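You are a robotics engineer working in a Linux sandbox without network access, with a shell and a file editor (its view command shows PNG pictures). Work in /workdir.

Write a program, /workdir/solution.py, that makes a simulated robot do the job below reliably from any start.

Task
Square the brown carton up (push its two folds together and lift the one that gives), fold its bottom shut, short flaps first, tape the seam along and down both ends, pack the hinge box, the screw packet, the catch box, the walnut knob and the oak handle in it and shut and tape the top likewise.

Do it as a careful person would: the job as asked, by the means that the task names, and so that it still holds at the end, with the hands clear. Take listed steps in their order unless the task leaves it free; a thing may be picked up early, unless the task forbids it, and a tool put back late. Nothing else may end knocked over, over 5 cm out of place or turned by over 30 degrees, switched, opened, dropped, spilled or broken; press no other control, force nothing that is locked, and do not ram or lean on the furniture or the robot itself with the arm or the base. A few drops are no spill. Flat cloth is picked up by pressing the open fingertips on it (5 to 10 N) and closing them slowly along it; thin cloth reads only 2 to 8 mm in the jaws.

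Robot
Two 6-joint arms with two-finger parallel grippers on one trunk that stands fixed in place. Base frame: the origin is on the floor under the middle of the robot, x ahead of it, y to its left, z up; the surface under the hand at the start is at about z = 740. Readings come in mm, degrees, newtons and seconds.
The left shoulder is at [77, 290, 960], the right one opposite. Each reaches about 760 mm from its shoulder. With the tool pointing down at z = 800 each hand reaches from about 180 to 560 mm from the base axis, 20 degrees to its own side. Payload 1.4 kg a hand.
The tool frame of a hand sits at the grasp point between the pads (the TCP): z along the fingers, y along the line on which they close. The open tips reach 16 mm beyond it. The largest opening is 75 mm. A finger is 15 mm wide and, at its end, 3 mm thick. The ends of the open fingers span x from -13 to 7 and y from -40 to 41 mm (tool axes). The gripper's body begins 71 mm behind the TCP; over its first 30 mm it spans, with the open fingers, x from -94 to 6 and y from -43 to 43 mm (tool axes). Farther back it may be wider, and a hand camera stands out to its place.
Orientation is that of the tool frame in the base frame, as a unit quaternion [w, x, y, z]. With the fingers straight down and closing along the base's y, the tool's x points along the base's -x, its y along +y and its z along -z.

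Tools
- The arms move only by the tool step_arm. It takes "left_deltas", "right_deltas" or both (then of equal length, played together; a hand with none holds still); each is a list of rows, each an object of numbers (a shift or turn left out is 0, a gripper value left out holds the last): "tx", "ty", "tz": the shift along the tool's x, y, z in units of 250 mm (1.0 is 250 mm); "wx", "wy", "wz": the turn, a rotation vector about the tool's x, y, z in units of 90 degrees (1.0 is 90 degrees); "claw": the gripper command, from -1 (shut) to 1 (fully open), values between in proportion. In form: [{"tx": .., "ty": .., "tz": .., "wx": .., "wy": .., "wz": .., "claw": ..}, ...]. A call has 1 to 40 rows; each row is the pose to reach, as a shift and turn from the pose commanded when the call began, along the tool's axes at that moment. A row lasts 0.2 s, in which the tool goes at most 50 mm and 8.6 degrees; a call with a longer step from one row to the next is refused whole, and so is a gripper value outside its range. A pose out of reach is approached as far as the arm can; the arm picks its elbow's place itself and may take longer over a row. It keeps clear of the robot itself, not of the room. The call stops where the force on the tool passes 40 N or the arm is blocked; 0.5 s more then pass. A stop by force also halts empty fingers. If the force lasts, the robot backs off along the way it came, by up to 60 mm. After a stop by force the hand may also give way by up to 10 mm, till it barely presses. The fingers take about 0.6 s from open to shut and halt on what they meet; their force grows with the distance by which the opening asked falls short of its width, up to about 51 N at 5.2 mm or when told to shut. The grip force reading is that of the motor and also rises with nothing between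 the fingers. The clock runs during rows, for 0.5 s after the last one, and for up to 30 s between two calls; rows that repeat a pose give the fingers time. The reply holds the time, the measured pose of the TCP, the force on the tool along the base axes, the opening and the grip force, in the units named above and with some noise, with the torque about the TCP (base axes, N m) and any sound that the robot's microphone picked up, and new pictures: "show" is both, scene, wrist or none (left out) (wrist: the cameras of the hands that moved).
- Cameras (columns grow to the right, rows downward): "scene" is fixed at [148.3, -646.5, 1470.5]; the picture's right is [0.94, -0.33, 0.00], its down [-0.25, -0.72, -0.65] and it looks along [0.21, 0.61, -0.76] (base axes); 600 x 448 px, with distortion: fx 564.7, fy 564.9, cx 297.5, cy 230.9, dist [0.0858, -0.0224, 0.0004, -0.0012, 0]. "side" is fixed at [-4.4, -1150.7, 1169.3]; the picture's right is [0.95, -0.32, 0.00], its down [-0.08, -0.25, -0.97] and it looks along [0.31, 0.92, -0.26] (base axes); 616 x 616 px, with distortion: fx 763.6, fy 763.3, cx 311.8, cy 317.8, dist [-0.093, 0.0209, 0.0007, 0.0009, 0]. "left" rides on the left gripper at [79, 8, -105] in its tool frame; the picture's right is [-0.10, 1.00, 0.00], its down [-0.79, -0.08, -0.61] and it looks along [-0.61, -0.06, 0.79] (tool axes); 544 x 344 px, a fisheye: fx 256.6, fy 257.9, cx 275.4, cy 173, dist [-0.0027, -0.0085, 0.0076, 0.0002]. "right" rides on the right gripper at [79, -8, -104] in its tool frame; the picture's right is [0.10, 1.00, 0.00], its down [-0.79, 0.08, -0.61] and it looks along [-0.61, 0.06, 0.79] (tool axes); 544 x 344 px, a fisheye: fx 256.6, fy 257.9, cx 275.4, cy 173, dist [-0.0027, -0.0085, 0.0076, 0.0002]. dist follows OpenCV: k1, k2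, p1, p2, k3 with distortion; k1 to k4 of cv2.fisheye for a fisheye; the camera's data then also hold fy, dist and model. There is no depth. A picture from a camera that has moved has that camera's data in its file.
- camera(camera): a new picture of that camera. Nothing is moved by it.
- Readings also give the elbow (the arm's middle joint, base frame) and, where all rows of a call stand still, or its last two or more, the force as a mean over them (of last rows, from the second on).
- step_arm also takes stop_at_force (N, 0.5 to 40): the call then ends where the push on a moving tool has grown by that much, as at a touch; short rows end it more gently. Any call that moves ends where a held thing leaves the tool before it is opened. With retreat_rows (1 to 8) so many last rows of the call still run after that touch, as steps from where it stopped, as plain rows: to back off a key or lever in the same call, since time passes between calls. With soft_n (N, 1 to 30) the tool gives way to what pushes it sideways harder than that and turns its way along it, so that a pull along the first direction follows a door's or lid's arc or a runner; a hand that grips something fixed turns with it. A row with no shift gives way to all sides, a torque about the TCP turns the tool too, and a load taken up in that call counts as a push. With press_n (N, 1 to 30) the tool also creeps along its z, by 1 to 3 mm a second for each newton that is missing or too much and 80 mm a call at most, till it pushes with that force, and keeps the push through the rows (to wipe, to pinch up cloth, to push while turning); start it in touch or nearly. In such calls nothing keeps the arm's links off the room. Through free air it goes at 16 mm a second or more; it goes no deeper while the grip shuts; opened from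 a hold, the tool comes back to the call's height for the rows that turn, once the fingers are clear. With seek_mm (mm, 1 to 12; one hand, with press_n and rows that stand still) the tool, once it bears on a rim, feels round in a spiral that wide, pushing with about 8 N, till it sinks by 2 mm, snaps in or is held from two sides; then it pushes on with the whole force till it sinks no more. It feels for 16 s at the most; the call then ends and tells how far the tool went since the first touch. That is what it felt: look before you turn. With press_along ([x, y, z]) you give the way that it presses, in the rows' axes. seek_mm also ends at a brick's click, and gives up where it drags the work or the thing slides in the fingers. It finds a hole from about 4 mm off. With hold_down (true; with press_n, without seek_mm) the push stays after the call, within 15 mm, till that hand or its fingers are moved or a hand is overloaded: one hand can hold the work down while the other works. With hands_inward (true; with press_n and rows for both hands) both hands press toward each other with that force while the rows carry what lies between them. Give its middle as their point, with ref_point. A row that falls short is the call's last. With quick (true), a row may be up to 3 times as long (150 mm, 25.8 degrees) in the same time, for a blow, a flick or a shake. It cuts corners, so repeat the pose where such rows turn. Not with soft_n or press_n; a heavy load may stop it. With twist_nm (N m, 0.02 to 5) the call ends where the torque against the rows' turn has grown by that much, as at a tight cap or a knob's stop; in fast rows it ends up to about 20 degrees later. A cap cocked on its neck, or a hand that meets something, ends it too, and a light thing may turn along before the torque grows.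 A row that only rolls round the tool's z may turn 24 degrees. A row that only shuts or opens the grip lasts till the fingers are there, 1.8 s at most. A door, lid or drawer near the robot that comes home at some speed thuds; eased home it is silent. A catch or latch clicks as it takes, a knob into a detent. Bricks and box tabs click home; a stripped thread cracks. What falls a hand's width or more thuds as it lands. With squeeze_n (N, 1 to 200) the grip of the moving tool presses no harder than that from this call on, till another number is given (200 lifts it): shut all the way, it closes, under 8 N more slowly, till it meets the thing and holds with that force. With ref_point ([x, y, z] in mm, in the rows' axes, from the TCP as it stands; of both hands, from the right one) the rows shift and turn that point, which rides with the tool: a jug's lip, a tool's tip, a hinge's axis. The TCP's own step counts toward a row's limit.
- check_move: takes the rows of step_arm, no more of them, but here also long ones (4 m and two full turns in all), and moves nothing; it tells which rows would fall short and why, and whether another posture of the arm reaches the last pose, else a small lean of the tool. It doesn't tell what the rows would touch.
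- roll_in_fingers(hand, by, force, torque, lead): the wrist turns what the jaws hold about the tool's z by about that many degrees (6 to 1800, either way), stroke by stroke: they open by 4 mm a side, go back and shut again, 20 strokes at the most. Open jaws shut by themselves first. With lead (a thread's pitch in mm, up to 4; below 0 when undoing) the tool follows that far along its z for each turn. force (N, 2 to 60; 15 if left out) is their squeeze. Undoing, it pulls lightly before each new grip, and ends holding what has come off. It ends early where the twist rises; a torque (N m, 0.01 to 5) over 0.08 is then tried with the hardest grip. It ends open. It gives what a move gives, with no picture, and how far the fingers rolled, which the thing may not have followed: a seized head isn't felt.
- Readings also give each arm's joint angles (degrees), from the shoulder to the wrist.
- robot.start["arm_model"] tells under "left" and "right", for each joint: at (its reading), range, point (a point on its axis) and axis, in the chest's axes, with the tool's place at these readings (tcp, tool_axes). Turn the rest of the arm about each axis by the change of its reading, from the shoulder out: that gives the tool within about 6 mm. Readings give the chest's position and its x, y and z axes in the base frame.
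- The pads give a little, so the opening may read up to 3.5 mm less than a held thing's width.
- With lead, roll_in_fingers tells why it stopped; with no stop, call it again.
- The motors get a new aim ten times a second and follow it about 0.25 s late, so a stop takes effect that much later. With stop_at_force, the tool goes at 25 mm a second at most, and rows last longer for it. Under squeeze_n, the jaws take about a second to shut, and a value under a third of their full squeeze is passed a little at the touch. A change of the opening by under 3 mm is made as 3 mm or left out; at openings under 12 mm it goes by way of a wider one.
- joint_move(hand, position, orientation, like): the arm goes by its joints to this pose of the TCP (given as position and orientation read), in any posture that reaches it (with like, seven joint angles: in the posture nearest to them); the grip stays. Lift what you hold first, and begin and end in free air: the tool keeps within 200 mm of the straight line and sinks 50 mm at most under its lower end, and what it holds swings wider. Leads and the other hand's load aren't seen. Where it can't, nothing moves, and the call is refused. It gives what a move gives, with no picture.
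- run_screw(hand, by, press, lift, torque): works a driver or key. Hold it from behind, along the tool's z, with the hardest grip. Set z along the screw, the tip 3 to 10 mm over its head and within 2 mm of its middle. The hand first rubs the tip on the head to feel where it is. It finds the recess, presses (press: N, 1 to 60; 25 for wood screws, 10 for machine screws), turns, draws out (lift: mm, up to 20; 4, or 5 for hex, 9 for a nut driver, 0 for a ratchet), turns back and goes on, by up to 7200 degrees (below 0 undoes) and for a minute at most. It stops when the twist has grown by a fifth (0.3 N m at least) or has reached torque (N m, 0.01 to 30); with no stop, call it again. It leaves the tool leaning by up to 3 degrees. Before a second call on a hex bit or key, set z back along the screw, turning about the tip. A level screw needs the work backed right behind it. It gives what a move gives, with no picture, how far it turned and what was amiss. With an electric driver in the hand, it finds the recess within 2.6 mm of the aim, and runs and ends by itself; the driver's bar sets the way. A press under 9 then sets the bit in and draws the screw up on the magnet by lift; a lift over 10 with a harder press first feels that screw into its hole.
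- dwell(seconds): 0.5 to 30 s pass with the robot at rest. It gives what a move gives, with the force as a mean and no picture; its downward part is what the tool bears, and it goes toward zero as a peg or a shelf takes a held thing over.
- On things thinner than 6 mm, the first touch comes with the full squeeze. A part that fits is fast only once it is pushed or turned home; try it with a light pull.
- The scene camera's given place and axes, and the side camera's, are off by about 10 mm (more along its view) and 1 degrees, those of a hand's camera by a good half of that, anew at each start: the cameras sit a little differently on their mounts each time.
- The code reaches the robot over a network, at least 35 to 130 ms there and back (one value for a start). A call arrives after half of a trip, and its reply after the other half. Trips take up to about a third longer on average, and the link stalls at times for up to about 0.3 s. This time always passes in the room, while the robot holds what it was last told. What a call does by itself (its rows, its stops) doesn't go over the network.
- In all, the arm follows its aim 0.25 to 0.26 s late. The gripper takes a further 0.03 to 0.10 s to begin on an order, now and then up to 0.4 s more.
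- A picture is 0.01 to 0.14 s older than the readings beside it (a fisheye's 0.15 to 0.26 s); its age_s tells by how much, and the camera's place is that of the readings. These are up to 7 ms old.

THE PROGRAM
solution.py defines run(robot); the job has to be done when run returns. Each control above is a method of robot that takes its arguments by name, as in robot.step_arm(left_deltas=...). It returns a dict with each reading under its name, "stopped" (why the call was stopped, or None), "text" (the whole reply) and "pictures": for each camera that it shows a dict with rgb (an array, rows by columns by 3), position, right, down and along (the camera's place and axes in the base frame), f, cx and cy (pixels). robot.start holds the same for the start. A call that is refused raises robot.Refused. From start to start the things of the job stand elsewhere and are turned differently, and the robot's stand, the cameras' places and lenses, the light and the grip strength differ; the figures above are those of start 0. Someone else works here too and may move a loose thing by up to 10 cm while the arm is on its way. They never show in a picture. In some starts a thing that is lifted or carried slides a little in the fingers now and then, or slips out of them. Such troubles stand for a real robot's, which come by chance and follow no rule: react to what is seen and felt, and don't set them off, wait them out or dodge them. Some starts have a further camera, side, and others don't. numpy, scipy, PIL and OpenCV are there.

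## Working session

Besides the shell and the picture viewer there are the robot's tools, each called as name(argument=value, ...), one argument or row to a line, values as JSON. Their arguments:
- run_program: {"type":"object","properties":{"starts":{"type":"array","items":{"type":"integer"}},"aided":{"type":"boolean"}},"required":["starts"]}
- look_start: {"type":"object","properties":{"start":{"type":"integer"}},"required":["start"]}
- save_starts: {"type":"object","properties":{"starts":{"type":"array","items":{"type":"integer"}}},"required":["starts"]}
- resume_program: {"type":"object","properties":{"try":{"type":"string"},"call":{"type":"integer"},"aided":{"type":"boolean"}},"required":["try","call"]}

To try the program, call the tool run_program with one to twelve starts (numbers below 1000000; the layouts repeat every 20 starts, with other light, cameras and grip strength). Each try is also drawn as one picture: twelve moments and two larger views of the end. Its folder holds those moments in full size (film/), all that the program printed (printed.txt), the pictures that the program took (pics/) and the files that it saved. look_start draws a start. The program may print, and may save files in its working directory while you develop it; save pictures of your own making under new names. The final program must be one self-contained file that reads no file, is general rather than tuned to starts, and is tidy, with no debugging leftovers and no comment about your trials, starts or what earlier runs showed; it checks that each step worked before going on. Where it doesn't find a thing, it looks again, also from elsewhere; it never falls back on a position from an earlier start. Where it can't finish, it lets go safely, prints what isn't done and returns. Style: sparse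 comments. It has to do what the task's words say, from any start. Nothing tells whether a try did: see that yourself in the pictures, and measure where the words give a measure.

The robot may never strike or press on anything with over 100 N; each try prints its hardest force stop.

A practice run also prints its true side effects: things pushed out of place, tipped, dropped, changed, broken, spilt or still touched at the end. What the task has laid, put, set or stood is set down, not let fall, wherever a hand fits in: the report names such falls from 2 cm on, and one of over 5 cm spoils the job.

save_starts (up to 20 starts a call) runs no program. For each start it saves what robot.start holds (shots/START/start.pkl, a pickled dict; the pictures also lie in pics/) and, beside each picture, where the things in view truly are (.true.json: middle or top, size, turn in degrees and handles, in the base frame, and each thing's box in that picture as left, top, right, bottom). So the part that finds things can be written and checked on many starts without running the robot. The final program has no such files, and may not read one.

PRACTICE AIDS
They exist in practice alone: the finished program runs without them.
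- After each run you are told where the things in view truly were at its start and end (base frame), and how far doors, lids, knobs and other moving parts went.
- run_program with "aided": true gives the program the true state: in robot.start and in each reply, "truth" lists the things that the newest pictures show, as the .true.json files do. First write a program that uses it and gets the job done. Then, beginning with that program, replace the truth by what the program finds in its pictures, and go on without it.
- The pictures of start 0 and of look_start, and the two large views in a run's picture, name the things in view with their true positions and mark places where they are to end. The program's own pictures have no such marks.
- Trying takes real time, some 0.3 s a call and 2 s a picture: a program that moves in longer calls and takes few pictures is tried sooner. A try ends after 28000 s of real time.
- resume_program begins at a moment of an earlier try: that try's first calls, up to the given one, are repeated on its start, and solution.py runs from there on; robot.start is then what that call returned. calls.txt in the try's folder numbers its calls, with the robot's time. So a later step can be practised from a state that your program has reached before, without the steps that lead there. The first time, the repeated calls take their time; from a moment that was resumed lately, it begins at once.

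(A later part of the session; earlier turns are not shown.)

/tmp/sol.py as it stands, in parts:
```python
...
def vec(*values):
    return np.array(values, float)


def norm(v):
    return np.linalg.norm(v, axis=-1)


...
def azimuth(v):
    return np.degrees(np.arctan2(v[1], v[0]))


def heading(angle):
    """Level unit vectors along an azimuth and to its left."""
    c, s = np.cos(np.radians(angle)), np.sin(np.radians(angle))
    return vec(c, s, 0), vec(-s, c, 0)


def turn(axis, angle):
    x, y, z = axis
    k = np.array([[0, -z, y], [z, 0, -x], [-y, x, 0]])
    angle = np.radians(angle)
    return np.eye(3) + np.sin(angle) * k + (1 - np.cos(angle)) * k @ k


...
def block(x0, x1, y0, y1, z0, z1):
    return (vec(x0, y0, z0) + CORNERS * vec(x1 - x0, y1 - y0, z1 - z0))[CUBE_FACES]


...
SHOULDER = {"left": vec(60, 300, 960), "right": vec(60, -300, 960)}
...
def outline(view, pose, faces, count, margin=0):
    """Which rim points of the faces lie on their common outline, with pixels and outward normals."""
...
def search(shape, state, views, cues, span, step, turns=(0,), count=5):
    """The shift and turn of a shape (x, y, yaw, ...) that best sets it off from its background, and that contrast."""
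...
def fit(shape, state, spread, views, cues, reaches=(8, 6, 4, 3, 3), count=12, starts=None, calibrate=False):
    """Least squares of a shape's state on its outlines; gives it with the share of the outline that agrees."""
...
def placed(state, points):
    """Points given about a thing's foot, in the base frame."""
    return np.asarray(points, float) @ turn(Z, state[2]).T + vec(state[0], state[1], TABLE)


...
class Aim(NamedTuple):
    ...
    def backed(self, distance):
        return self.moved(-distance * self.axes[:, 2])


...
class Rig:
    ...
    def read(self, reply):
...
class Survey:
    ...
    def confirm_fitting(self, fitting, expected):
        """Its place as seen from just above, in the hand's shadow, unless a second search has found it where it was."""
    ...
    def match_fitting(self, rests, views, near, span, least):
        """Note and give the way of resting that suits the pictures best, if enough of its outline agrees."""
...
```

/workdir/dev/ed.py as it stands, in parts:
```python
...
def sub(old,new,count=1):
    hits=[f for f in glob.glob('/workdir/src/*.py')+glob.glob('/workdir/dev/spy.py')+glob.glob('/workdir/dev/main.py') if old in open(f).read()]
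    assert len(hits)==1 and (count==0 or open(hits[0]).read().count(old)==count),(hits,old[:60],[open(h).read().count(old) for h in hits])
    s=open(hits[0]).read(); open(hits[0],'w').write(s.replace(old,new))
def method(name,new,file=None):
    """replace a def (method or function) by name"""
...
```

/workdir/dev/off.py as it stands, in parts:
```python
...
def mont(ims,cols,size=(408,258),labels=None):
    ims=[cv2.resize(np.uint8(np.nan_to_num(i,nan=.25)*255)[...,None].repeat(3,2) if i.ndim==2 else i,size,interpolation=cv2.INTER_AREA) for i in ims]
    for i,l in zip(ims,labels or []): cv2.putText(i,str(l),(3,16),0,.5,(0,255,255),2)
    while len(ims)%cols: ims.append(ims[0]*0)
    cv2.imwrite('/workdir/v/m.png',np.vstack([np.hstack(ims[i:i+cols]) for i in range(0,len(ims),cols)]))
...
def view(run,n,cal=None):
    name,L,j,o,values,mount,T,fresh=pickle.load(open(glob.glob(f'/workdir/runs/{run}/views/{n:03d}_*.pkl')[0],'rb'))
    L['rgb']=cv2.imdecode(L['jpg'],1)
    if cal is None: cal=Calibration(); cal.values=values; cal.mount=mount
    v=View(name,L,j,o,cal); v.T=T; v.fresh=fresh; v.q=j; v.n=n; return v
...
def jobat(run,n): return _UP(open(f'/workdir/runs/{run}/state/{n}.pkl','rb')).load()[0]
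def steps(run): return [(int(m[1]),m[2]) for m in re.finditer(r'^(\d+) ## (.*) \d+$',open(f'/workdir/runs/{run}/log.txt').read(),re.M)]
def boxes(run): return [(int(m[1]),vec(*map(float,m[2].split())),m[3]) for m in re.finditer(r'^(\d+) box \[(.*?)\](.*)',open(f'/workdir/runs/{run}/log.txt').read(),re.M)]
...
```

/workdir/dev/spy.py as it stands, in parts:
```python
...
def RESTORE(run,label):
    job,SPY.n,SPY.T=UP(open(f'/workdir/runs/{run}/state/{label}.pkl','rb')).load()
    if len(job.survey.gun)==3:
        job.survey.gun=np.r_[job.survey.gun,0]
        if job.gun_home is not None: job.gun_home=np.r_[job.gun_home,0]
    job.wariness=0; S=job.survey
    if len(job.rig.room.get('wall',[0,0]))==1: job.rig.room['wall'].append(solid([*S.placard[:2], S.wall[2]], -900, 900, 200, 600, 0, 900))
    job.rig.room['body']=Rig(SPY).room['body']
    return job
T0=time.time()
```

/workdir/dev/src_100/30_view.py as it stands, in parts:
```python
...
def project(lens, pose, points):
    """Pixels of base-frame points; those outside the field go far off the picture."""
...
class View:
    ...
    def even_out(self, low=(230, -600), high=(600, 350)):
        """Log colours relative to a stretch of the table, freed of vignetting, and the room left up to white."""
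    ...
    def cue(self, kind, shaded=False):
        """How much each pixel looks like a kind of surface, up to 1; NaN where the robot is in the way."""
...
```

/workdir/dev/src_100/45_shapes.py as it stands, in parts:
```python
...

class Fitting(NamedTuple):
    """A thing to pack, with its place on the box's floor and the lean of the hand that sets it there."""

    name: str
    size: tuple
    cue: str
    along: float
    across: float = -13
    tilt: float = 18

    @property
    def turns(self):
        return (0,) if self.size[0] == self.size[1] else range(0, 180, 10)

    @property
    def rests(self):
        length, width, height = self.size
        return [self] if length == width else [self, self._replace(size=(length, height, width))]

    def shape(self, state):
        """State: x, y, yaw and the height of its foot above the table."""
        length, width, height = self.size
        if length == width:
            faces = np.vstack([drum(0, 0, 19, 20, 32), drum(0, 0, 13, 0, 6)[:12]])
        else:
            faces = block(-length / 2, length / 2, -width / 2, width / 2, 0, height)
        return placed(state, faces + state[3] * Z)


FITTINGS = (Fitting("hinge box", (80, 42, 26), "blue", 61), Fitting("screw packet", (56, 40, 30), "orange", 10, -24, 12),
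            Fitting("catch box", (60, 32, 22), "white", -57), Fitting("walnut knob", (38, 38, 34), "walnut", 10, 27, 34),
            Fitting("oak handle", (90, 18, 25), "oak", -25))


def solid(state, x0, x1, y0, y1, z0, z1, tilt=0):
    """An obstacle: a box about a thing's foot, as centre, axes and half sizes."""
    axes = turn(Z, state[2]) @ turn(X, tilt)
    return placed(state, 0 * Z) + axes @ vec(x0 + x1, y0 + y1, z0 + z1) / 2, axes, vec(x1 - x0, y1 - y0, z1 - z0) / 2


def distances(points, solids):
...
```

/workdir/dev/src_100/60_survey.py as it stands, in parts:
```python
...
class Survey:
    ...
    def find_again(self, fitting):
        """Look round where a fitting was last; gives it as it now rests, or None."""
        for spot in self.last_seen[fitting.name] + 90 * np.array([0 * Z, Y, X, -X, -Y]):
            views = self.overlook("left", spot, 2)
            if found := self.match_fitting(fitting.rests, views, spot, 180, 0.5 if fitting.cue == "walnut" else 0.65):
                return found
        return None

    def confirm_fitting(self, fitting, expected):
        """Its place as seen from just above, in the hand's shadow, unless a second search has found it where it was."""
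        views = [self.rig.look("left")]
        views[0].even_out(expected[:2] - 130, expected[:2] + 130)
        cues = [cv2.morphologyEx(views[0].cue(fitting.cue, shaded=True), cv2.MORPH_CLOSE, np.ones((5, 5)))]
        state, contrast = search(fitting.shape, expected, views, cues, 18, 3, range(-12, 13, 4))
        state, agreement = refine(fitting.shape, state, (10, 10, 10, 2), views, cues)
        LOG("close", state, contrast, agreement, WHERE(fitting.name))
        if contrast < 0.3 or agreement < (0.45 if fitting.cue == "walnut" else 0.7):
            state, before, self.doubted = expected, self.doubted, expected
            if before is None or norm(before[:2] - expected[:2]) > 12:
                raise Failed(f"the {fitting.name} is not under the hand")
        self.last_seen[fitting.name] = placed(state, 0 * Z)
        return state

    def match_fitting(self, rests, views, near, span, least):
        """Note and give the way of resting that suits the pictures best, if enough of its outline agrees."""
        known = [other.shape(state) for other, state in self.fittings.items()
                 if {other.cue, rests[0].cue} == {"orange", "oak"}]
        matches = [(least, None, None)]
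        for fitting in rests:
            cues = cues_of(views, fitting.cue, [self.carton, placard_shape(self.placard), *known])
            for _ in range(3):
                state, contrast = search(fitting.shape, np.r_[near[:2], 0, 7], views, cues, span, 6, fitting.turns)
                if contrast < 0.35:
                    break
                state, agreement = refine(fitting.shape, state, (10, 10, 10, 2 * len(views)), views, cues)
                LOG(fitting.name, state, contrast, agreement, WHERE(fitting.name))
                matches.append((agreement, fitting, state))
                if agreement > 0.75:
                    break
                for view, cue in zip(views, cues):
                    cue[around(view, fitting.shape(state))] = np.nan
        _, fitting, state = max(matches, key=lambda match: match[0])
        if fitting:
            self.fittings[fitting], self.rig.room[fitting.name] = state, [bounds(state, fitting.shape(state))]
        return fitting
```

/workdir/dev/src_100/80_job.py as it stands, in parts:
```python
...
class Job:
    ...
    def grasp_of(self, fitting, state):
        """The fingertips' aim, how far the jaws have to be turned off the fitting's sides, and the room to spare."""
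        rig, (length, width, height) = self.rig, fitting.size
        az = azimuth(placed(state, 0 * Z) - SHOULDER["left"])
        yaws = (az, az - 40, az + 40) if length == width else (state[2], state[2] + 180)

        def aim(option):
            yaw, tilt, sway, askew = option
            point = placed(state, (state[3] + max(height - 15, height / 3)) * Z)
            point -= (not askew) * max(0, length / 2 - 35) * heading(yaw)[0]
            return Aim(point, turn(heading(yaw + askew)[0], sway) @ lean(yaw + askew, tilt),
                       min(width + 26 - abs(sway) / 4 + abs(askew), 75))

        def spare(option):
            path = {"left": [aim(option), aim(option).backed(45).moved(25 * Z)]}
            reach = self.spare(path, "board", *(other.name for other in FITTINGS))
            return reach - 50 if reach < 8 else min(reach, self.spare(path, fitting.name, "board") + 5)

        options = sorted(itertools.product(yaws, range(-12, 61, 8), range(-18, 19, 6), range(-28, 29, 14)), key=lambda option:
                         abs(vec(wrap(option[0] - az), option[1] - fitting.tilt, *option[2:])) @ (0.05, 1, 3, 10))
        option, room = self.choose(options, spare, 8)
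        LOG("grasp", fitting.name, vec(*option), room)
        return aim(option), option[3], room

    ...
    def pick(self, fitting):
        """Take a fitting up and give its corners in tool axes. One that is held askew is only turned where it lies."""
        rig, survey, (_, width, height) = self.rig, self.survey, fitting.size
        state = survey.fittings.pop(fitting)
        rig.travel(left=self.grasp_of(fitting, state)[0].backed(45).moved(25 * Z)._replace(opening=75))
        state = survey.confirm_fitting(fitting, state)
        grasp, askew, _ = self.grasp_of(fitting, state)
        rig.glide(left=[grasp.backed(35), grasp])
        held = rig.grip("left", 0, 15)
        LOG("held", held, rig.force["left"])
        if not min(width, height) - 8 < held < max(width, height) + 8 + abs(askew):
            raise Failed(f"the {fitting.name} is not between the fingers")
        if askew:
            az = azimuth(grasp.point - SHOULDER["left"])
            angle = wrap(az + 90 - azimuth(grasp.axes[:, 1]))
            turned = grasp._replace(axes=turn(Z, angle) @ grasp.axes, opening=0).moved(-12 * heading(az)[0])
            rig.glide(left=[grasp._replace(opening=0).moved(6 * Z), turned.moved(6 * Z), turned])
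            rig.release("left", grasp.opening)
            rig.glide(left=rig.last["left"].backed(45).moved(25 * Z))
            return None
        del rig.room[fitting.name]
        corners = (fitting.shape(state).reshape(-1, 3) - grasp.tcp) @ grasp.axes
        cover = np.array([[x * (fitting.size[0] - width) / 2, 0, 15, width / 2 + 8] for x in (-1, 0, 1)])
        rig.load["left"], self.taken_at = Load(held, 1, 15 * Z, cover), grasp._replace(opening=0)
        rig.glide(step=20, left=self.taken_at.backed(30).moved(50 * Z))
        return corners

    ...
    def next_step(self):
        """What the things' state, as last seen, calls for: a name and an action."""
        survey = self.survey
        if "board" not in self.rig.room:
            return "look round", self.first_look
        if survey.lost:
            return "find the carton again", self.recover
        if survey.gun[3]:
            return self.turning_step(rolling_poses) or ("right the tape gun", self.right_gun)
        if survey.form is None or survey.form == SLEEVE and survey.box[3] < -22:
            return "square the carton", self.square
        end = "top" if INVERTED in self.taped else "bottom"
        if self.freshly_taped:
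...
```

View /workdir/v/m.png

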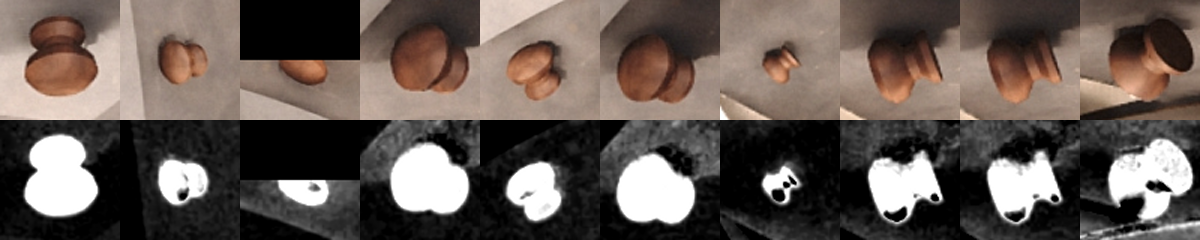

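```bash
cd /workdir && cat > /tmp/t.py <<'EOF'
from off import *
def lathe(profile):
    rings = np.array([[radius * heading(30 * i)[0] + z * Z for i in range(13)] for radius, z in profile])
    return np.stack([rings[:-1, :-1], rings[:-1, 1:], rings[1:, 1:], rings[1:, :-1]], 2).reshape(-1, 4, 3)
def K(p): return lathe([(0,0),(p[0],0),(p[0],p[1]),(p[2],p[3]),(19,p[4]),(19,p[5]),(p[6],34),(0,34)])
P=[15,4,9,11,21,28,14]; ims=[]
for n,c,ly in ((362,(479,165),0),(392,(578,215),1),(417,(578,215),1),(438,(678,186),1),(457,(678,186),1),(479,(716,184),1)):
    v=view('100_start126',n); v.even_out(vec(*c)-130,vec(*c)+130); cue=[cv2.morphologyEx(v.cue('walnut', shaded=True), cv2.MORPH_CLOSE, np.ones((5, 5)))]
    def sh(s): return placed(s,((K(s[4:])-25*Z)@turn(Y,-80)+19*Z if ly else K(s[4:]))+s[3]*Z)
    s,con=search(sh,np.r_[c,0,0 if ly else 8,P],[v],cue,18,3,range(0,360,15) if ly else (0,),2)
    s,a=fit(sh,s,(10,10,15,2,2,2,3,3,3,3,3),[v],cue,(6,4,3,3),3); print(n,s,round(con,2),round(a,2))
    p=project(v.lens,v.pose,placed(s,20*Z)).astype(int); im=cv2.resize(v.lens['rgb'][p[1]-40:p[1]+40,p[0]-40:p[0]+40,::-1],(200,200),interpolation=cv2.INTER_CUBIC)
    for q in outline(v,v.pose,sh(s),3)[1]: cv2.circle(im,tuple(np.int32((q-p+40.5)*2.5)),1,(0,255,0),-1)
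    ims.append(im)
mont(ims,6,(200,200))
EOF
dev/py /tmp/t.py; grep -n -A8 "^def silhouette\|^def rim_points" src/30_view.py
```

```text
362 [478.2 165.2   0.7   6.9  15.4   4.3  10.9  11.1  23.4  28.3  12.6] 0.92 1.0
392 [579.3 215.8 207.4   0.4  14.8   0.5   9.   11.   23.9  26.5  12.7] 0.78 1.0
417 [588.2 205.3 208.7  -0.6  15.1   0.5  10.3  10.   24.   27.4  12.5] 0.8 1.0
438 [691.3 178.3 270.9  -3.   14.6   5.3   8.5  12.7  21.4  28.8  13.1] 0.76 1.0
457 [692.2 177.9 272.1  -3.2  15.1   5.3   8.7  12.2  22.3  29.1  13. ] 0.75 1.0
479 [727.5 178.5 293.   -2.3  15.    3.7  12.5  10.7  22.7  26.1  13.2] 0.61 0.92
41:def rim_points(faces, count):
42-    """Points along each side of each face."""
43-    t = np.arange(count)[:, None] / count
44-    return faces[:, :, None] * (1 - t) + np.roll(faces, -1, 1)[:, :, None] * t
45-
46-
47:def silhouette(lens, pose, faces, margin=0):
48-    mask = np.zeros(np.add(lens["rgb"].shape[:2], 2 * margin), np.uint8)
49-    for outline in project(lens, pose, rim_points(faces, 6)).reshape(len(faces), -1, 2) + margin:
50-        outline = outline[outline[:, 0] > -1e3]
51-        if len(outline) > 2:
52-            cv2.fillPoly(mask, [np.int32(outline * 8)], 1, shift=3)
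53-    return mask
54-
55-
```

View /workdir/v/m.png

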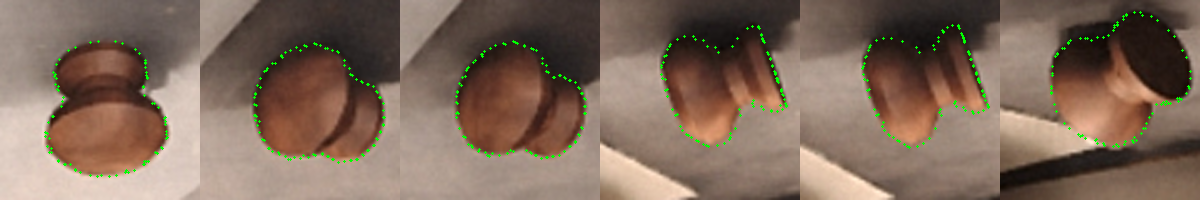

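```bash
cd /workdir && cat > /tmp/e.py <<'EOF'
from ed import *
method('drum','''
def lathe(*profile):
    rings = np.array([[radius * heading(30 * i)[0] + z * Z for i in range(13)] for radius, z in profile])
    return np.stack([rings[:-1, :-1], rings[:-1, 1:], rings[1:, 1:], rings[1:, :-1]], 2).reshape(-1, 4, 3)


def drum(x, y, radius, z0, z1):
    return lathe((radius, z0), (radius, z1), (0, z1)) + (x, y, 0)
''')
s=open('/workdir/src/45_shapes.py').read()
a=s.index('class Fitting(NamedTuple)'); b=s.index('def solid(')
s=s[:a]+'''class Fitting(NamedTuple):
    """A thing to pack, with its place on the box's floor and the lean of the hand that sets it there."""

    name: str
    size: tuple
    cue: str
    along: float
    across: float = -13
    tilt: float = 18

    @property
    def turns(self):
        return range(0, 180, 10)

    @property
    def rests(self):
        length, width, height = self.size
        return self, self._replace(size=(length, height, width))

    def shape(self, state):
        """State: x, y, yaw and the height of its foot above the table."""
        length, width, height = self.size
        return placed(state, block(-length / 2, length / 2, -width / 2, width / 2, 0, height) + state[3] * Z)

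    def holds(self, yaw):
        """The hand's headings for a grip, the height to aim at, and how far the fingertips go beyond it."""
        return (yaw, yaw + 180), max(self.size[2] - 15, self.size[2] / 3), 0


class Knob(Fitting):
    FACES = lathe((0, 0), (15, 0), (15, 4), (9, 11), (19, 22.5), (19, 28), (13, 34), (0, 34))

    @property
    def lying(self):
        return self.size[0] != self.size[1]

    @property
    def turns(self):
        return range(0, 360, 20) if self.lying else (0,)

    @property
    def rests(self):
        return self, self._replace(size=self.size[::-1])

    def shape(self, state):
        faces = (self.FACES - 25 * Z) @ turn(Y, -80) + 19 * Z if self.lying else self.FACES
        return placed(state, faces + state[3] * Z)

    def holds(self, yaw):
        return (yaw + np.arange(0, 360, 90), 18, 11) if self.lying else (range(-90, 91, 18), 25, 11)


FITTINGS = (Fitting("hinge box", (80, 42, 26), "blue", 61), Fitting("screw packet", (56, 40, 30), "orange", 10, -24, 12),
            Fitting("catch box", (60, 32, 22), "white", -57), Knob("walnut knob", (38, 38, 34), "walnut", 10, 30, 34),
            Fitting("oak handle", (90, 18, 25), "oak", -25))


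'''+s[b:]
open('/workdir/src/45_shapes.py','w').write(s)
sub('''        rig, (length, width, height) = self.rig, fitting.size
        az = azimuth(placed(state, 0 * Z) - SHOULDER["left"])
        yaws = (az, az - 40, az + 40) if length == width else (state[2], state[2] + 180)
''','''        (length, width, _), (yaws, height, beyond) = fitting.size, fitting.holds(state[2])
        az = azimuth(placed(state, 0 * Z) - SHOULDER["left"])
''')
sub('''(state[3] + max(height - 15, height / 3)) * Z)''','''(max(state[3], 0) + height) * Z)''')
sub('''min(width + 26 - abs(sway) / 4 + abs(askew), 75))''','''min(width + 26 - abs(sway) / 4 + abs(askew), 75)).backed(-beyond)''')
sub('''if not min(width, height) - 8 < held <''','''if not 10 < held <''')
sub('''        if contrast < 0.3 or agreement < (0.45 if fitting.cue == "walnut" else 0.7):''','''        if contrast < 0.3 or agreement < 0.7:''')
sub('''180, 0.5 if fitting.cue == "walnut" else 0.65):''','''180, 0.65):''')
sub('''        matches = [(least, None, None)]
        for fitting in rests:''','''        matches = [(0, None, None)]
        for fitting in rests:''')
sub('''                matches.append((agreement, fitting, state))
''','''                matches.append(((agreement + contrast / 2) * (agreement > least), fitting, state))
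''')
sub('''    return job
T0''','''    K=lambda f: FITTINGS[3]._replace(size=f.size) if f.cue=='walnut' else f
    job.unpacked=[K(f) for f in job.unpacked]; S.fittings={K(f):s for f,s in S.fittings.items()}
    return job
T0''')
EOF
dev/py /tmp/e.py; cat > dev/knobeval.py <<'EOF'
from off import *
K=FITTINGS[3]
for run in sys.argv[1:]:
    L=open(f'/workdir/runs/{run}/log.txt').read().split('\n'); step=''; N=[int(f.split('/')[-1][:3]) for f in sorted(glob.glob(f'/workdir/runs/{run}/views/*left.pkl'))]; o=[]; last=''; done=set()
    J=jobat(run,steps(run)[1][0]); S=J.survey
    for l in L:
        if '##' in l: step=l
        if ' grasp ' in l: last=l
        g=re.match(r'(\d+) (walnut knob|close) \[(.*?)\] (\S+) (\S+)',l)
        if not g or g[2]=='close' and 'walnut' not in last or g[1] in done: continue
        n=int(g[1]); st=vec(*map(float,g[3].split())); r=[]; sol.LOG=lambda *a:r.append(f'{a[2]:.2f}/{a[3]:.2f}'.replace('0.','.')); done.add(g[1])
        if g[2]=='close':
            J.rig.look=lambda name:view(run,n); S.doubted=None; S.last_seen={}
            try: S.confirm_fitting(f or K,S.fittings.get(f,st))
            except Failed: pass
            o.append('C'+r[0])
        else:
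            first='look round' in step; V=[view(run,k) for k in [k for k in N if k<=n][-1 if first else -2:]]
            f=S.match_fitting([K] if first else K.rests,V,st,180,.75 if first else .65); o.append('F'+','.join(r)+('-' if not f else 'L' if f.lying else 'U')+('!' if f and norm(S.fittings[f][:2]-st[:2])>20 else ''))
    print(run[:3],run[9:],*o)
EOF
(PYTHONUNBUFFERED=1 timeout 570 dev/py dev/knobeval.py $(cd runs; ls -d 088_* 079_*)  > /tmp/d1.txt 2>&1 & PYTHONUNBUFFERED=1 timeout 570 dev/py dev/knobeval.py $(cd runs; ls -d 089_* 100_*) > /tmp/d2.txt 2>&1; wait; cat /tmp/d1.txt /tmp/d2.txt | tr -s ' ' | cut -c1-330 | head -40)
```

```text
079 40 F.91/.99U C.83/.98
079 45 F.89/.99U C.87/1.00
079 48 F.82/1.00U C.89/.96
079 49 F.93/1.00U C.87/1.00
079 53 F.99/1.00U C.92/.98
079 54 F.87/1.00U C.90/.99
079 57 F.84/1.00U
079 58 F.90/1.00U C.91/.99
088 61 F.85/1.00U C.87/.99
088 62 F.90/1.00U C.90/1.00
088 63 F.60/.99U C.91/1.00
088 64 F.91/1.00U C.88/.98
088 70 F.89/1.00U
088 72 F.75/1.00U
088 73 F.94/1.00U C.88/.98
088 78 F.98/1.00U C.93/1.00
089 100 F.87/1.00U
089 105 F.83/1.00U C.89/1.00
089 106 F.89/1.00U
089 110 F.90/1.00U C.85/1.00
089 112 F.90/1.00U C.91/1.00
089 114 F.87/1.00U C.87/1.00
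089 116 F.86/1.00U
089 119 F.66/.94U
100 120 F.87/1.00U C.84/1.00 F.95/1.00,.79/.72U C.84/1.00
100 121 F.82/1.00U C.84/1.00
100 122 F.68/1.00U C.92/1.00
100 123 F.64/1.00U C.96/1.00 F.89/.97,.76/.67,.37/.22,.35/.56U C.46/.48 F.90/.97,.75/.67,.37/.23U C.46/.40
100 124 F.93/1.00U C.86/.99
100 126 F.83/1.00U C.00/.00 F.82/.99,.67/.75U C.91/1.00 F.70/.80,.51/.66U C.56/.55 F.53/.60,.69/1.00L F.62/.71,.73/.99L C.74/1.00 F.50/.67,.66/.99L C.73/.99 F.44/.56,.56/.99L C.76/.99 F.48/.67,.60/.96L C.43/.73 F.47/.64,.61/.98L
100 128 F.70/1.00U C.89/1.00
100 129 F.96/1.00U C.83/.99
```

```bash
cd /workdir && sed -i 's/"walnut", 10, 30, 34)/"walnut", 10, 33, 34)/' src/45_shapes.py && grep -E "walnut knob \[|close|held" runs/100_start123/log.txt | grep -v grasp | tail -9 | cut -c1-100; cat > /tmp/t.py <<'EOF'
from off import *
run='100_start123'
n,st=[(int(m[1]),vec(*map(float,m[2].split()))) for m in re.finditer(r'^(\d+) close \[(.*?)\]',open(f'/workdir/runs/{run}/log.txt').read(),re.M)][4]
v=view(run,n); v.even_out(st[:2]-130,st[:2]+130); im=v.lens['rgb'][...,::-1].copy()
for q in outline(v,v.pose,FITTINGS[3].shape(st),3)[1]: cv2.circle(im,tuple(np.int32(q)),0,(0,255,0),-1)
mont([im,v.cue('walnut',True)],2)
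EOF
dev/py /tmp/t.py; grep "##" runs/100_start126/log.txt | sed -n '/^38[0-9]/p'
```

```text
345 walnut knob [366.3 192.9   7.9   0.4] 0.87 0.98 
348 close [381.8 187.9   9.3   2.2] 0.41 0.26 
364 walnut knob [366.3 193.    6.2   0.4] 0.88 0.98 
367 close [406.9 178.3  14.5  -7. ] 0.42 0.39 
369 held 35.60 [0.9 0.2 0.2]
386 close [340.1 126.2 149.8   6.3] 0.93 0.89 
388 held 17.60 [-0.5  1.1  0.7]
442 gun held 22.00 [-1.   0.1  2.3]
503 gun held 22.00 [-0.7  0.7  4.2]
380 ## find the walnut knob 1543
389 ## pack the walnut knob 1567
```

View /workdir/v/m.png

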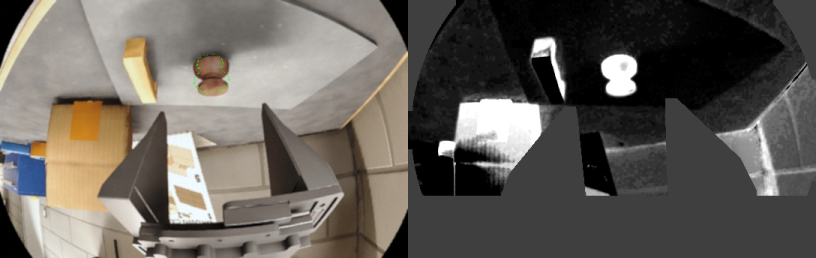

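```bash
cd /workdir && wc -l src/*.py && grep -n "Knob\|lathe\|holds" src/*.py
```

```text
    68 src/10_geometry.py
    83 src/20_arm.py
   187 src/30_view.py
   113 src/40_fit.py
   161 src/45_shapes.py
   279 src/50_rig.py
   366 src/60_survey.py
   148 src/70_moves.py
   790 src/80_job.py
  2195 total
src/45_shapes.py:43:def lathe(*profile):
src/45_shapes.py:49:    return lathe((radius, z0), (radius, z1), (0, z1)) + (x, y, 0)
src/45_shapes.py:109:    def holds(self, yaw):
src/45_shapes.py:114:class Knob(Fitting):
src/45_shapes.py:115:    FACES = lathe((0, 0), (15, 0), (15, 4), (9, 11), (19, 22.5), (19, 28), (13, 34), (0, 34))
src/45_shapes.py:133:    def holds(self, yaw):
src/45_shapes.py:138:            Fitting("catch box", (60, 32, 22), "white", -57), Knob("walnut knob", (38, 38, 34), "walnut", 10, 33, 34),
src/50_rig.py:26:    """What a hand holds: its width in the jaws, its weight and centre, and spheres that cover it (tool axes)."""
src/80_job.py:594:        (length, width, _), (yaws, height, beyond) = fitting.size, fitting.holds(state[2])
```

```bash
cd /workdir && cat src/45_shapes.py
```

```text
# ---------------------------------------------------------------- the things of the job

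def placed(state, points):
    """Points given about a thing's foot, in the base frame."""
    return np.asarray(points, float) @ turn(Z, state[2]).T + vec(state[0], state[1], TABLE)


def flat_shape(state):
    """The flat carton's four panels, about the middle of the long wall that lies on the table."""
    panels = (-94, 7.5, 36, 11.5, 112), (36, 11.5, 224, 11.5, 114), (-94, 0.5, 94, 0.5, 114), (94, 0.5, 224, 4, 112)
    return placed(state, [[[x0, -y, z0], [x1, -y, z1], [x1, y, z1], [x0, y, z0]] for x0, z0, x1, z1, y in panels])


HALF_LENGTH, HALF_WIDTH, WALL, FLAP = 95, 65, 97, 65


class Form(NamedTuple):
    """How the squared carton rests: with its other end open or shut, standing or lying with the worked end in front."""

    rim: float
    lying: bool

    def shape(self, state):
        """State: x, y and yaw, skew, and the angles of the worked end's flaps (long, short, long, short)."""
        ring = np.array([[-1, -1, 0], [1, -1, 0], [1, 1, 0], [-1, 1, 0]]) @ np.array(
            [HALF_LENGTH * X, HALF_WIDTH * heading(90 + state[3])[0], Z])
        faces = [ring] if self.rim < WALL + FLAP else []
        for a, b, angle in zip(ring, np.roll(ring, -1, 0), state[4:]):
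            along, top = (b - a) / norm(b - a), self.rim * Z
            c, d, flap = a + 2 * along + top, b - 2 * along + top, turn(along, -angle) @ (FLAP * Z)
            faces += [[a, b, b + top, a + top], [c, d, d + flap, c + flap]]
        if self.lying:
            faces = (faces - (self.rim - WALL / 2) * Z) @ turn(X, -90) + ring[2, 1] * Z
        return placed(state, faces)


SLEEVE, INVERTED = Form(WALL + FLAP, True), Form(WALL + FLAP, False)
ON_ITS_SIDE, UPRIGHT = Form(WALL + 2, True), Form(WALL + 2, False)


def lathe(*profile):
    rings = np.array([[radius * heading(30 * i)[0] + z * Z for i in range(13)] for radius, z in profile])
    return np.stack([rings[:-1, :-1], rings[:-1, 1:], rings[1:, 1:], rings[1:, :-1]], 2).reshape(-1, 4, 3)


def drum(x, y, radius, z0, z1):
    return lathe((radius, z0), (radius, z1), (0, z1)) + (x, y, 0)


GUN_PARTS = GUN_HANDLE, GUN_ROLL, GUN_NOSE = (block(-152, -29, -28, -6, 13, 45), drum(30, 12, 51, 4, 56),
                                              block(110, 154, -62, 0, 0, 58))
GUN_HUB = drum(30, 12, 35, 54, 55)[12:]
GUN_PIVOT = vec(-60, -17, 29)
GUN_RESTS = {-180: 4, -90: 21, 0: 0, 90: 7}


def gun_axes(state):
    """State: x, y, yaw and roll. At 0 the gun lies on its plate; on its back or belly it rests with its nose raised."""
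    rise = np.interp(state[3], *zip(*GUN_RESTS.items()))
    return turn(Z, state[2]) @ turn(Y, -rise) @ turn(X, state[3])


def on_gun(state, points):
    axes = gun_axes(state)
    height = ((GUN_PIVOT - np.vstack(GUN_PARTS)) @ axes[2]).max()
    return (points - GUN_PIVOT) @ axes.T + placed(state, np.r_[GUN_PIVOT[:2], height])


def gun_shape(state):
    """What is seen from above of the gun's blue parts: its handle and the hub of its roll."""
    parts = {0: np.vstack([GUN_HANDLE, GUN_HUB]), -180: np.minimum(GUN_HANDLE, (-42, 0, 58))}
    return on_gun(state, parts.get(state[3], GUN_HANDLE))


def roll_shape(state):
    return on_gun(state, np.maximum(GUN_ROLL, (-42, 20, 0)) if state[3] == -180 else GUN_ROLL)


def placard_shape(state):
    return placed(state, [[[-210, 0, 0], [210, 0, 0], [210, 96, 265], [-210, 96, 265]]])


class Fitting(NamedTuple):
    """A thing to pack, with its place on the box's floor and the lean of the hand that sets it there."""

    name: str
    size: tuple
    cue: str
    along: float
    across: float = -13
    tilt: float = 18

    @property
    def turns(self):
        return range(0, 180, 10)

    @property
    def rests(self):
        length, width, height = self.size
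        return self, self._replace(size=(length, height, width))

    def shape(self, state):
        """State: x, y, yaw and the height of its foot above the table."""
        length, width, height = self.size
        return placed(state, block(-length / 2, length / 2, -width / 2, width / 2, 0, height) + state[3] * Z)

    def holds(self, yaw):
        """The hand's headings for a grip, the height to aim at, and how far the fingertips go beyond it."""
        return (yaw, yaw + 180), max(self.size[2] - 15, self.size[2] / 3), 0


class Knob(Fitting):
    FACES = lathe((0, 0), (15, 0), (15, 4), (9, 11), (19, 22.5), (19, 28), (13, 34), (0, 34))

    @property
    def lying(self):
        return self.size[0] != self.size[1]

    @property
    def turns(self):
        return range(0, 360, 20) if self.lying else (0,)

    @property
    def rests(self):
        return self, self._replace(size=self.size[::-1])

    def shape(self, state):
        faces = (self.FACES - 25 * Z) @ turn(Y, -80) + 19 * Z if self.lying else self.FACES
        return placed(state, faces + state[3] * Z)

    def holds(self, yaw):
        return (yaw + np.arange(0, 360, 90), 18, 11) if self.lying else (range(-90, 91, 18), 25, 11)


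FITTINGS = (Fitting("hinge box", (80, 42, 26), "blue", 61), Fitting("screw packet", (56, 40, 30), "orange", 10, -24, 12),
            Fitting("catch box", (60, 32, 22), "white", -57), Knob("walnut knob", (38, 38, 34), "walnut", 10, 33, 34),
            Fitting("oak handle", (90, 18, 25), "oak", -25))


def solid(state, x0, x1, y0, y1, z0, z1, tilt=0):
    """An obstacle: a box about a thing's foot, as centre, axes and half sizes."""
    axes = turn(Z, state[2]) @ turn(X, tilt)
    return placed(state, 0 * Z) + axes @ vec(x0 + x1, y0 + y1, z0 + z1) / 2, axes, vec(x1 - x0, y1 - y0, z1 - z0) / 2


def distances(points, solids):
    """Signed distance from each point to the nearest of the solids."""
    centres, axes, halves = (np.array(part) for part in zip(*solids))
    beyond = abs((points - centres[:, None]) @ axes) - halves[:, None]
    return (norm(np.maximum(beyond, 0)) + np.minimum(beyond.max(axis=2), 0)).min(axis=0)


def bounds(state, faces, margin=0):
    points = (faces.reshape(-1, 3) - placed(state, 0 * Z)) @ turn(Z, state[2])
    return solid(state, *np.c_[points.min(axis=0) - margin, points.max(axis=0) + margin].ravel())


def gun_solids(state):
    return [bounds(state, on_gun(state, part)) for part in (GUN_HANDLE, GUN_ROLL, np.vstack([GUN_NOSE, GUN_NOSE - 50 * X]))]
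```

```bash
cd /workdir && sed -n 560,790p src/80_job.py
```

```text
        self.hold_flaps_down()
        self.start_tape()
        self.run_tape()
        self.finish_tape()
        place = self.gun_place(self.gun_home, taking_poses)
        rig.travel(right=WORK_GRIP.aim(place, 90))
        self.lay_gun(place)

    def smooth_end(self):
        """Wipe a loose end of tape down the near wall while the other hand backs the box."""
        box, stance = self.box, (60, 0)
        self.approach(left=box.end("left", stance, 0, 60, 10), right=box.end("right", stance, -10, 10, 45))
        self.rig.glide(step=8, right=[box.end("right", stance, -10, -25, gap) for gap in (20, 0)])
        strokes = (15, 6, 0), (-8, 6, 0), (-10, 0, 3), (-55, 0, 3), (-55, 0, 0), (-30, 40, 0)
        self.rig.glide(step=6, left=[box.end("left", stance, 0, *stroke) for stroke in strokes],
                       right=[box.end("right", stance, -10, -25, gap * (gap > 10), force) for _, gap, force in strokes])

    def check_tape(self):
        survey = self.survey
        survey.find_box()
        seam, near_end = survey.tape_seen(self.box)
        if seam and not near_end:
            self.smooth_end()
            survey.find_box()
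            seam, near_end = survey.tape_seen(self.box)
        if seam and near_end and min(survey.box[4:]) > 55:
            self.taped.add(survey.form)
            survey.box[4:] = 90
        self.freshly_taped = False

    # ------------------------------------------------------------ packing

    def grasp_of(self, fitting, state):
        """The fingertips' aim, how far the jaws have to be turned off the fitting's sides, and the room to spare."""
        (length, width, _), (yaws, height, beyond) = fitting.size, fitting.holds(state[2])
        az = azimuth(placed(state, 0 * Z) - SHOULDER["left"])

        def aim(option):
            yaw, tilt, sway, askew = option
            point = placed(state, (max(state[3], 0) + height) * Z)
            point -= (not askew) * max(0, length / 2 - 35) * heading(yaw)[0]
            return Aim(point, turn(heading(yaw + askew)[0], sway) @ lean(yaw + askew, tilt),
                       min(width + 26 - abs(sway) / 4 + abs(askew), 75)).backed(-beyond)

        def spare(option):
            path = {"left": [aim(option), aim(option).backed(45).moved(25 * Z)]}
            reach = self.spare(path, "board", *(other.name for other in FITTINGS))
            return reach - 50 if reach < 8 else min(reach, self.spare(path, fitting.name, "board") + 5)

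        options = sorted(itertools.product(yaws, range(-12, 61, 8), range(-18, 19, 6), range(-28, 29, 14)), key=lambda option:
                         abs(vec(wrap(option[0] - az), option[1] - fitting.tilt, *option[2:])) @ (0.05, 1, 3, 10))
        option, room = self.choose(options, spare, 8)
        LOG("grasp", fitting.name, vec(*option), room)
        return aim(option), option[3], room

    def find_next(self):
        """A fitting that fell from over the open box and is nowhere round it lies inside."""
        fitting = self.unpacked[0]
        self.survey.park("right")
        if found := self.survey.find_again(fitting):
            self.unpacked[0] = found
        elif (abs(self.box.local(self.survey.last_seen[fitting.name])[:2]) < (HALF_LENGTH + 30, HALF_WIDTH + 30)).all():
            self.unpacked.pop(0)

    def pick(self, fitting):
        """Take a fitting up and give its corners in tool axes. One that is held askew is only turned where it lies."""
        rig, survey, (_, width, height) = self.rig, self.survey, fitting.size
        state = survey.fittings.pop(fitting)
        rig.travel(left=self.grasp_of(fitting, state)[0].backed(45).moved(25 * Z)._replace(opening=75))
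        state = survey.confirm_fitting(fitting, state)
        grasp, askew, _ = self.grasp_of(fitting, state)
        rig.glide(left=[grasp.backed(35), grasp])
        held = rig.grip("left", 0, 15)
        LOG("held", held, rig.force["left"])
        if not 10 < held < max(width, height) + 8 + abs(askew):
            raise Failed(f"the {fitting.name} is not between the fingers")
        if askew:
            az = azimuth(grasp.point - SHOULDER["left"])
            angle = wrap(az + 90 - azimuth(grasp.axes[:, 1]))
            turned = grasp._replace(axes=turn(Z, angle) @ grasp.axes, opening=0).moved(-12 * heading(az)[0])
            rig.glide(left=[grasp._replace(opening=0).moved(6 * Z), turned.moved(6 * Z), turned])
            rig.release("left", grasp.opening)
            rig.glide(left=rig.last["left"].backed(45).moved(25 * Z))
            return None
        del rig.room[fitting.name]
        corners = (fitting.shape(state).reshape(-1, 3) - grasp.tcp) @ grasp.axes
        cover = np.array([[x * (fitting.size[0] - width) / 2, 0, 15, width / 2 + 8] for x in (-1, 0, 1)])
        rig.load["left"], self.taken_at = Load(held, 1, 15 * Z, cover), grasp._replace(opening=0)
        rig.glide(step=20, left=self.taken_at.backed(30).moved(50 * Z))
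        return corners

    def pack(self):
        """Pack the next fitting that has room round it for the fingers."""
        rig, box, seen = self.rig, self.box, self.survey.fittings
        fitting = self.choose(filter(seen.__contains__, self.unpacked), lambda it: self.grasp_of(it, seen[it])[2], 4)[0]
        self.unpacked.sort(key=fitting.__ne__)

        def inside(*place):
            aims = {sway: box.inside(*place, sway, fitting.tilt) for sway in range(max(fitting.along // 4, -12), 45)}
            return aims[max(aims, key=lambda sway: min(rig.ease("left", aims[sway], rig.room["body"]), 20) - sway / 3)]

        self.survey.park("right")
        if (corners := self.pick(fitting)) is None:
            return
        slot = vec(fitting.along, fitting.across, 8 - box.rim)
        place = slot + 20 * Z
        for _ in range(2):
            aim = inside(*place)
            spots = box.local(aim.point + corners @ aim.axes.T)
            place += slot - (spots[:, 0].mean(), slot[1], spots[:, 2].min())
        way = [inside(-15, -13, 112), inside(0.3 * place[0] - 5, 0.5 * place[1] - 6, 45),
               aim.moved(box.at(*place) - aim.point + 40 * Z)]
        self.approach(left=way[0])
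        try:
            rig.glide(step=15, left=way[1:])
            for down in (16, 24, 30, 35, 40):
                rig.glide(step=5, left=way[2].moved(-down * Z))
                LOG("lower", down, box.local(rig.where("left", 0 * Z).point) - place, rig.force["left"])
                if rig.force["left"][2] > 6:
                    break
            rig.release("left", rig.opening["left"] + 10)
        except Slipped:
            pass
        finally:
            rig.glide(step=20, left=[aim._replace(opening=rig.asked["left"]) for aim in way[::-1]])
        self.unpacked.remove(fitting)
        self.taken_at = None
        self.survey.find_box()
        ITEMS(self)

    # ------------------------------------------------------------ the whole job

    def next_step(self):
        """What the things' state, as last seen, calls for: a name and an action."""
        survey = self.survey
        if "board" not in self.rig.room:
            return "look round", self.first_look
        if survey.lost:
            return "find the carton again", self.recover
        if survey.gun[3]:
            return self.turning_step(rolling_poses) or ("right the tape gun", self.right_gun)
        if survey.form is None or survey.form == SLEEVE and survey.box[3] < -22:
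            return "square the carton", self.square
        end = "top" if INVERTED in self.taped else "bottom"
        if self.freshly_taped:
            return f"check the {end} tape", self.check_tape
        if survey.form.lying:
            return f"turn the {end} up", self.upend
        if survey.form == INVERTED and end == "top":
            return "tip the carton over", self.tip_over
        if survey.form in self.taped:
            if norm(survey.gun[:2] - self.gun_home[:2]) > 20 or abs(wrap(survey.gun[2] - self.gun_home[2])) > 10:
                return "put the tape gun back", functools.partial(self.shift_gun, self.gun_home)
            return None
        if self.cramped():
            return f"make room at the {end}", self.move_box
        if end == "top" and self.unpacked:
            fitting = self.unpacked[0]
            if fitting not in survey.fittings:
                return f"find the {fitting.name}", self.find_next
            return f"pack the {fitting.name}", self.pack
        if min(survey.box[5::2]) < 40:
            return f"fold the short {end} flaps", self.fold_short_flaps
        if min(survey.box[4::2]) < 33:
            return f"fold the long {end} flaps", self.fold_long_flaps
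        return self.turning_step(taking_poses) or (f"tape the {end}", self.tape)

    def turning_step(self, poses):
        place = self.gun_place(self.survey.gun, poses)
        return place is not self.survey.gun and ("turn the tape gun", functools.partial(self.shift_gun, place))

    def let_go(self):
        """Put back whatever is held and draw the hands back."""
        rig, taken_at = self.rig, self.taken_at
        if rig.load["right"]:
            self.back_off()
            self.survey.park("left")
            rig.travel(right=self.gun_grip.aim(self.survey.gun, 90))
            self.lay_gun(self.survey.gun)
        if taken_at and rig.load["left"]:
            rig.travel(left=taken_at.backed(30).moved(50 * Z))
            rig.glide(step=8, left=taken_at)
        if taken_at:
            self.survey.last_seen[self.unpacked[0].name], self.taken_at = placed(rig.where("left").point, 0 * Z), None
        for hand in HANDS:
            if rig.load[hand] or rig.opening[hand] > rig.asked[hand] + 1.5:
                rig.release(hand, min(rig.opening[hand] + 20, 75))
        self.back_off()

    def recover(self):
        self.let_go()
        self.survey.identify()
        if "gun" not in self.rig.room:
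            self.survey.find_gun()

    def work(self):
        survey, tries, failures = self.survey, collections.Counter(), collections.Counter()
        while step := self.next_step():
            name, action = step
            tries[name] += 1
            if tries[name] > 25 or failures[name] > 6:
                raise Failed(f"could not {name}")
            MARK(self, name)
            before, self.wariness = {survey.form: survey.box}, 5 * failures[name]
            try:
                action()
            except (Failed, ValueError) as failure:
                FAIL(name, failure)
                failures[name] += 1
                survey.lost = survey.lost or {**before, survey.form: survey.box}
        for hand in HANDS:
            survey.park(hand)

    def left_to_do(self):
        parts = {"square the carton": self.survey.form is None,
                 "shut and tape the bottom": INVERTED not in self.taped,
                 **{f"pack the {fitting.name}": True for fitting in self.unpacked},
                 "shut and tape the top": UPRIGHT not in self.taped}
        return [part for part, undone in parts.items() if undone] or ["put the tape gun back and clear the hands"]


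def run(robot):
    job = Job(robot)
    try:
        job.work()
    except Exception as failure:
        print(f"Stopped: {failure}. Not done: {', '.join(job.left_to_do())}.")
        with contextlib.suppress(Failed):
            job.let_go()
    else:
        print("The carton is packed and taped.")
```

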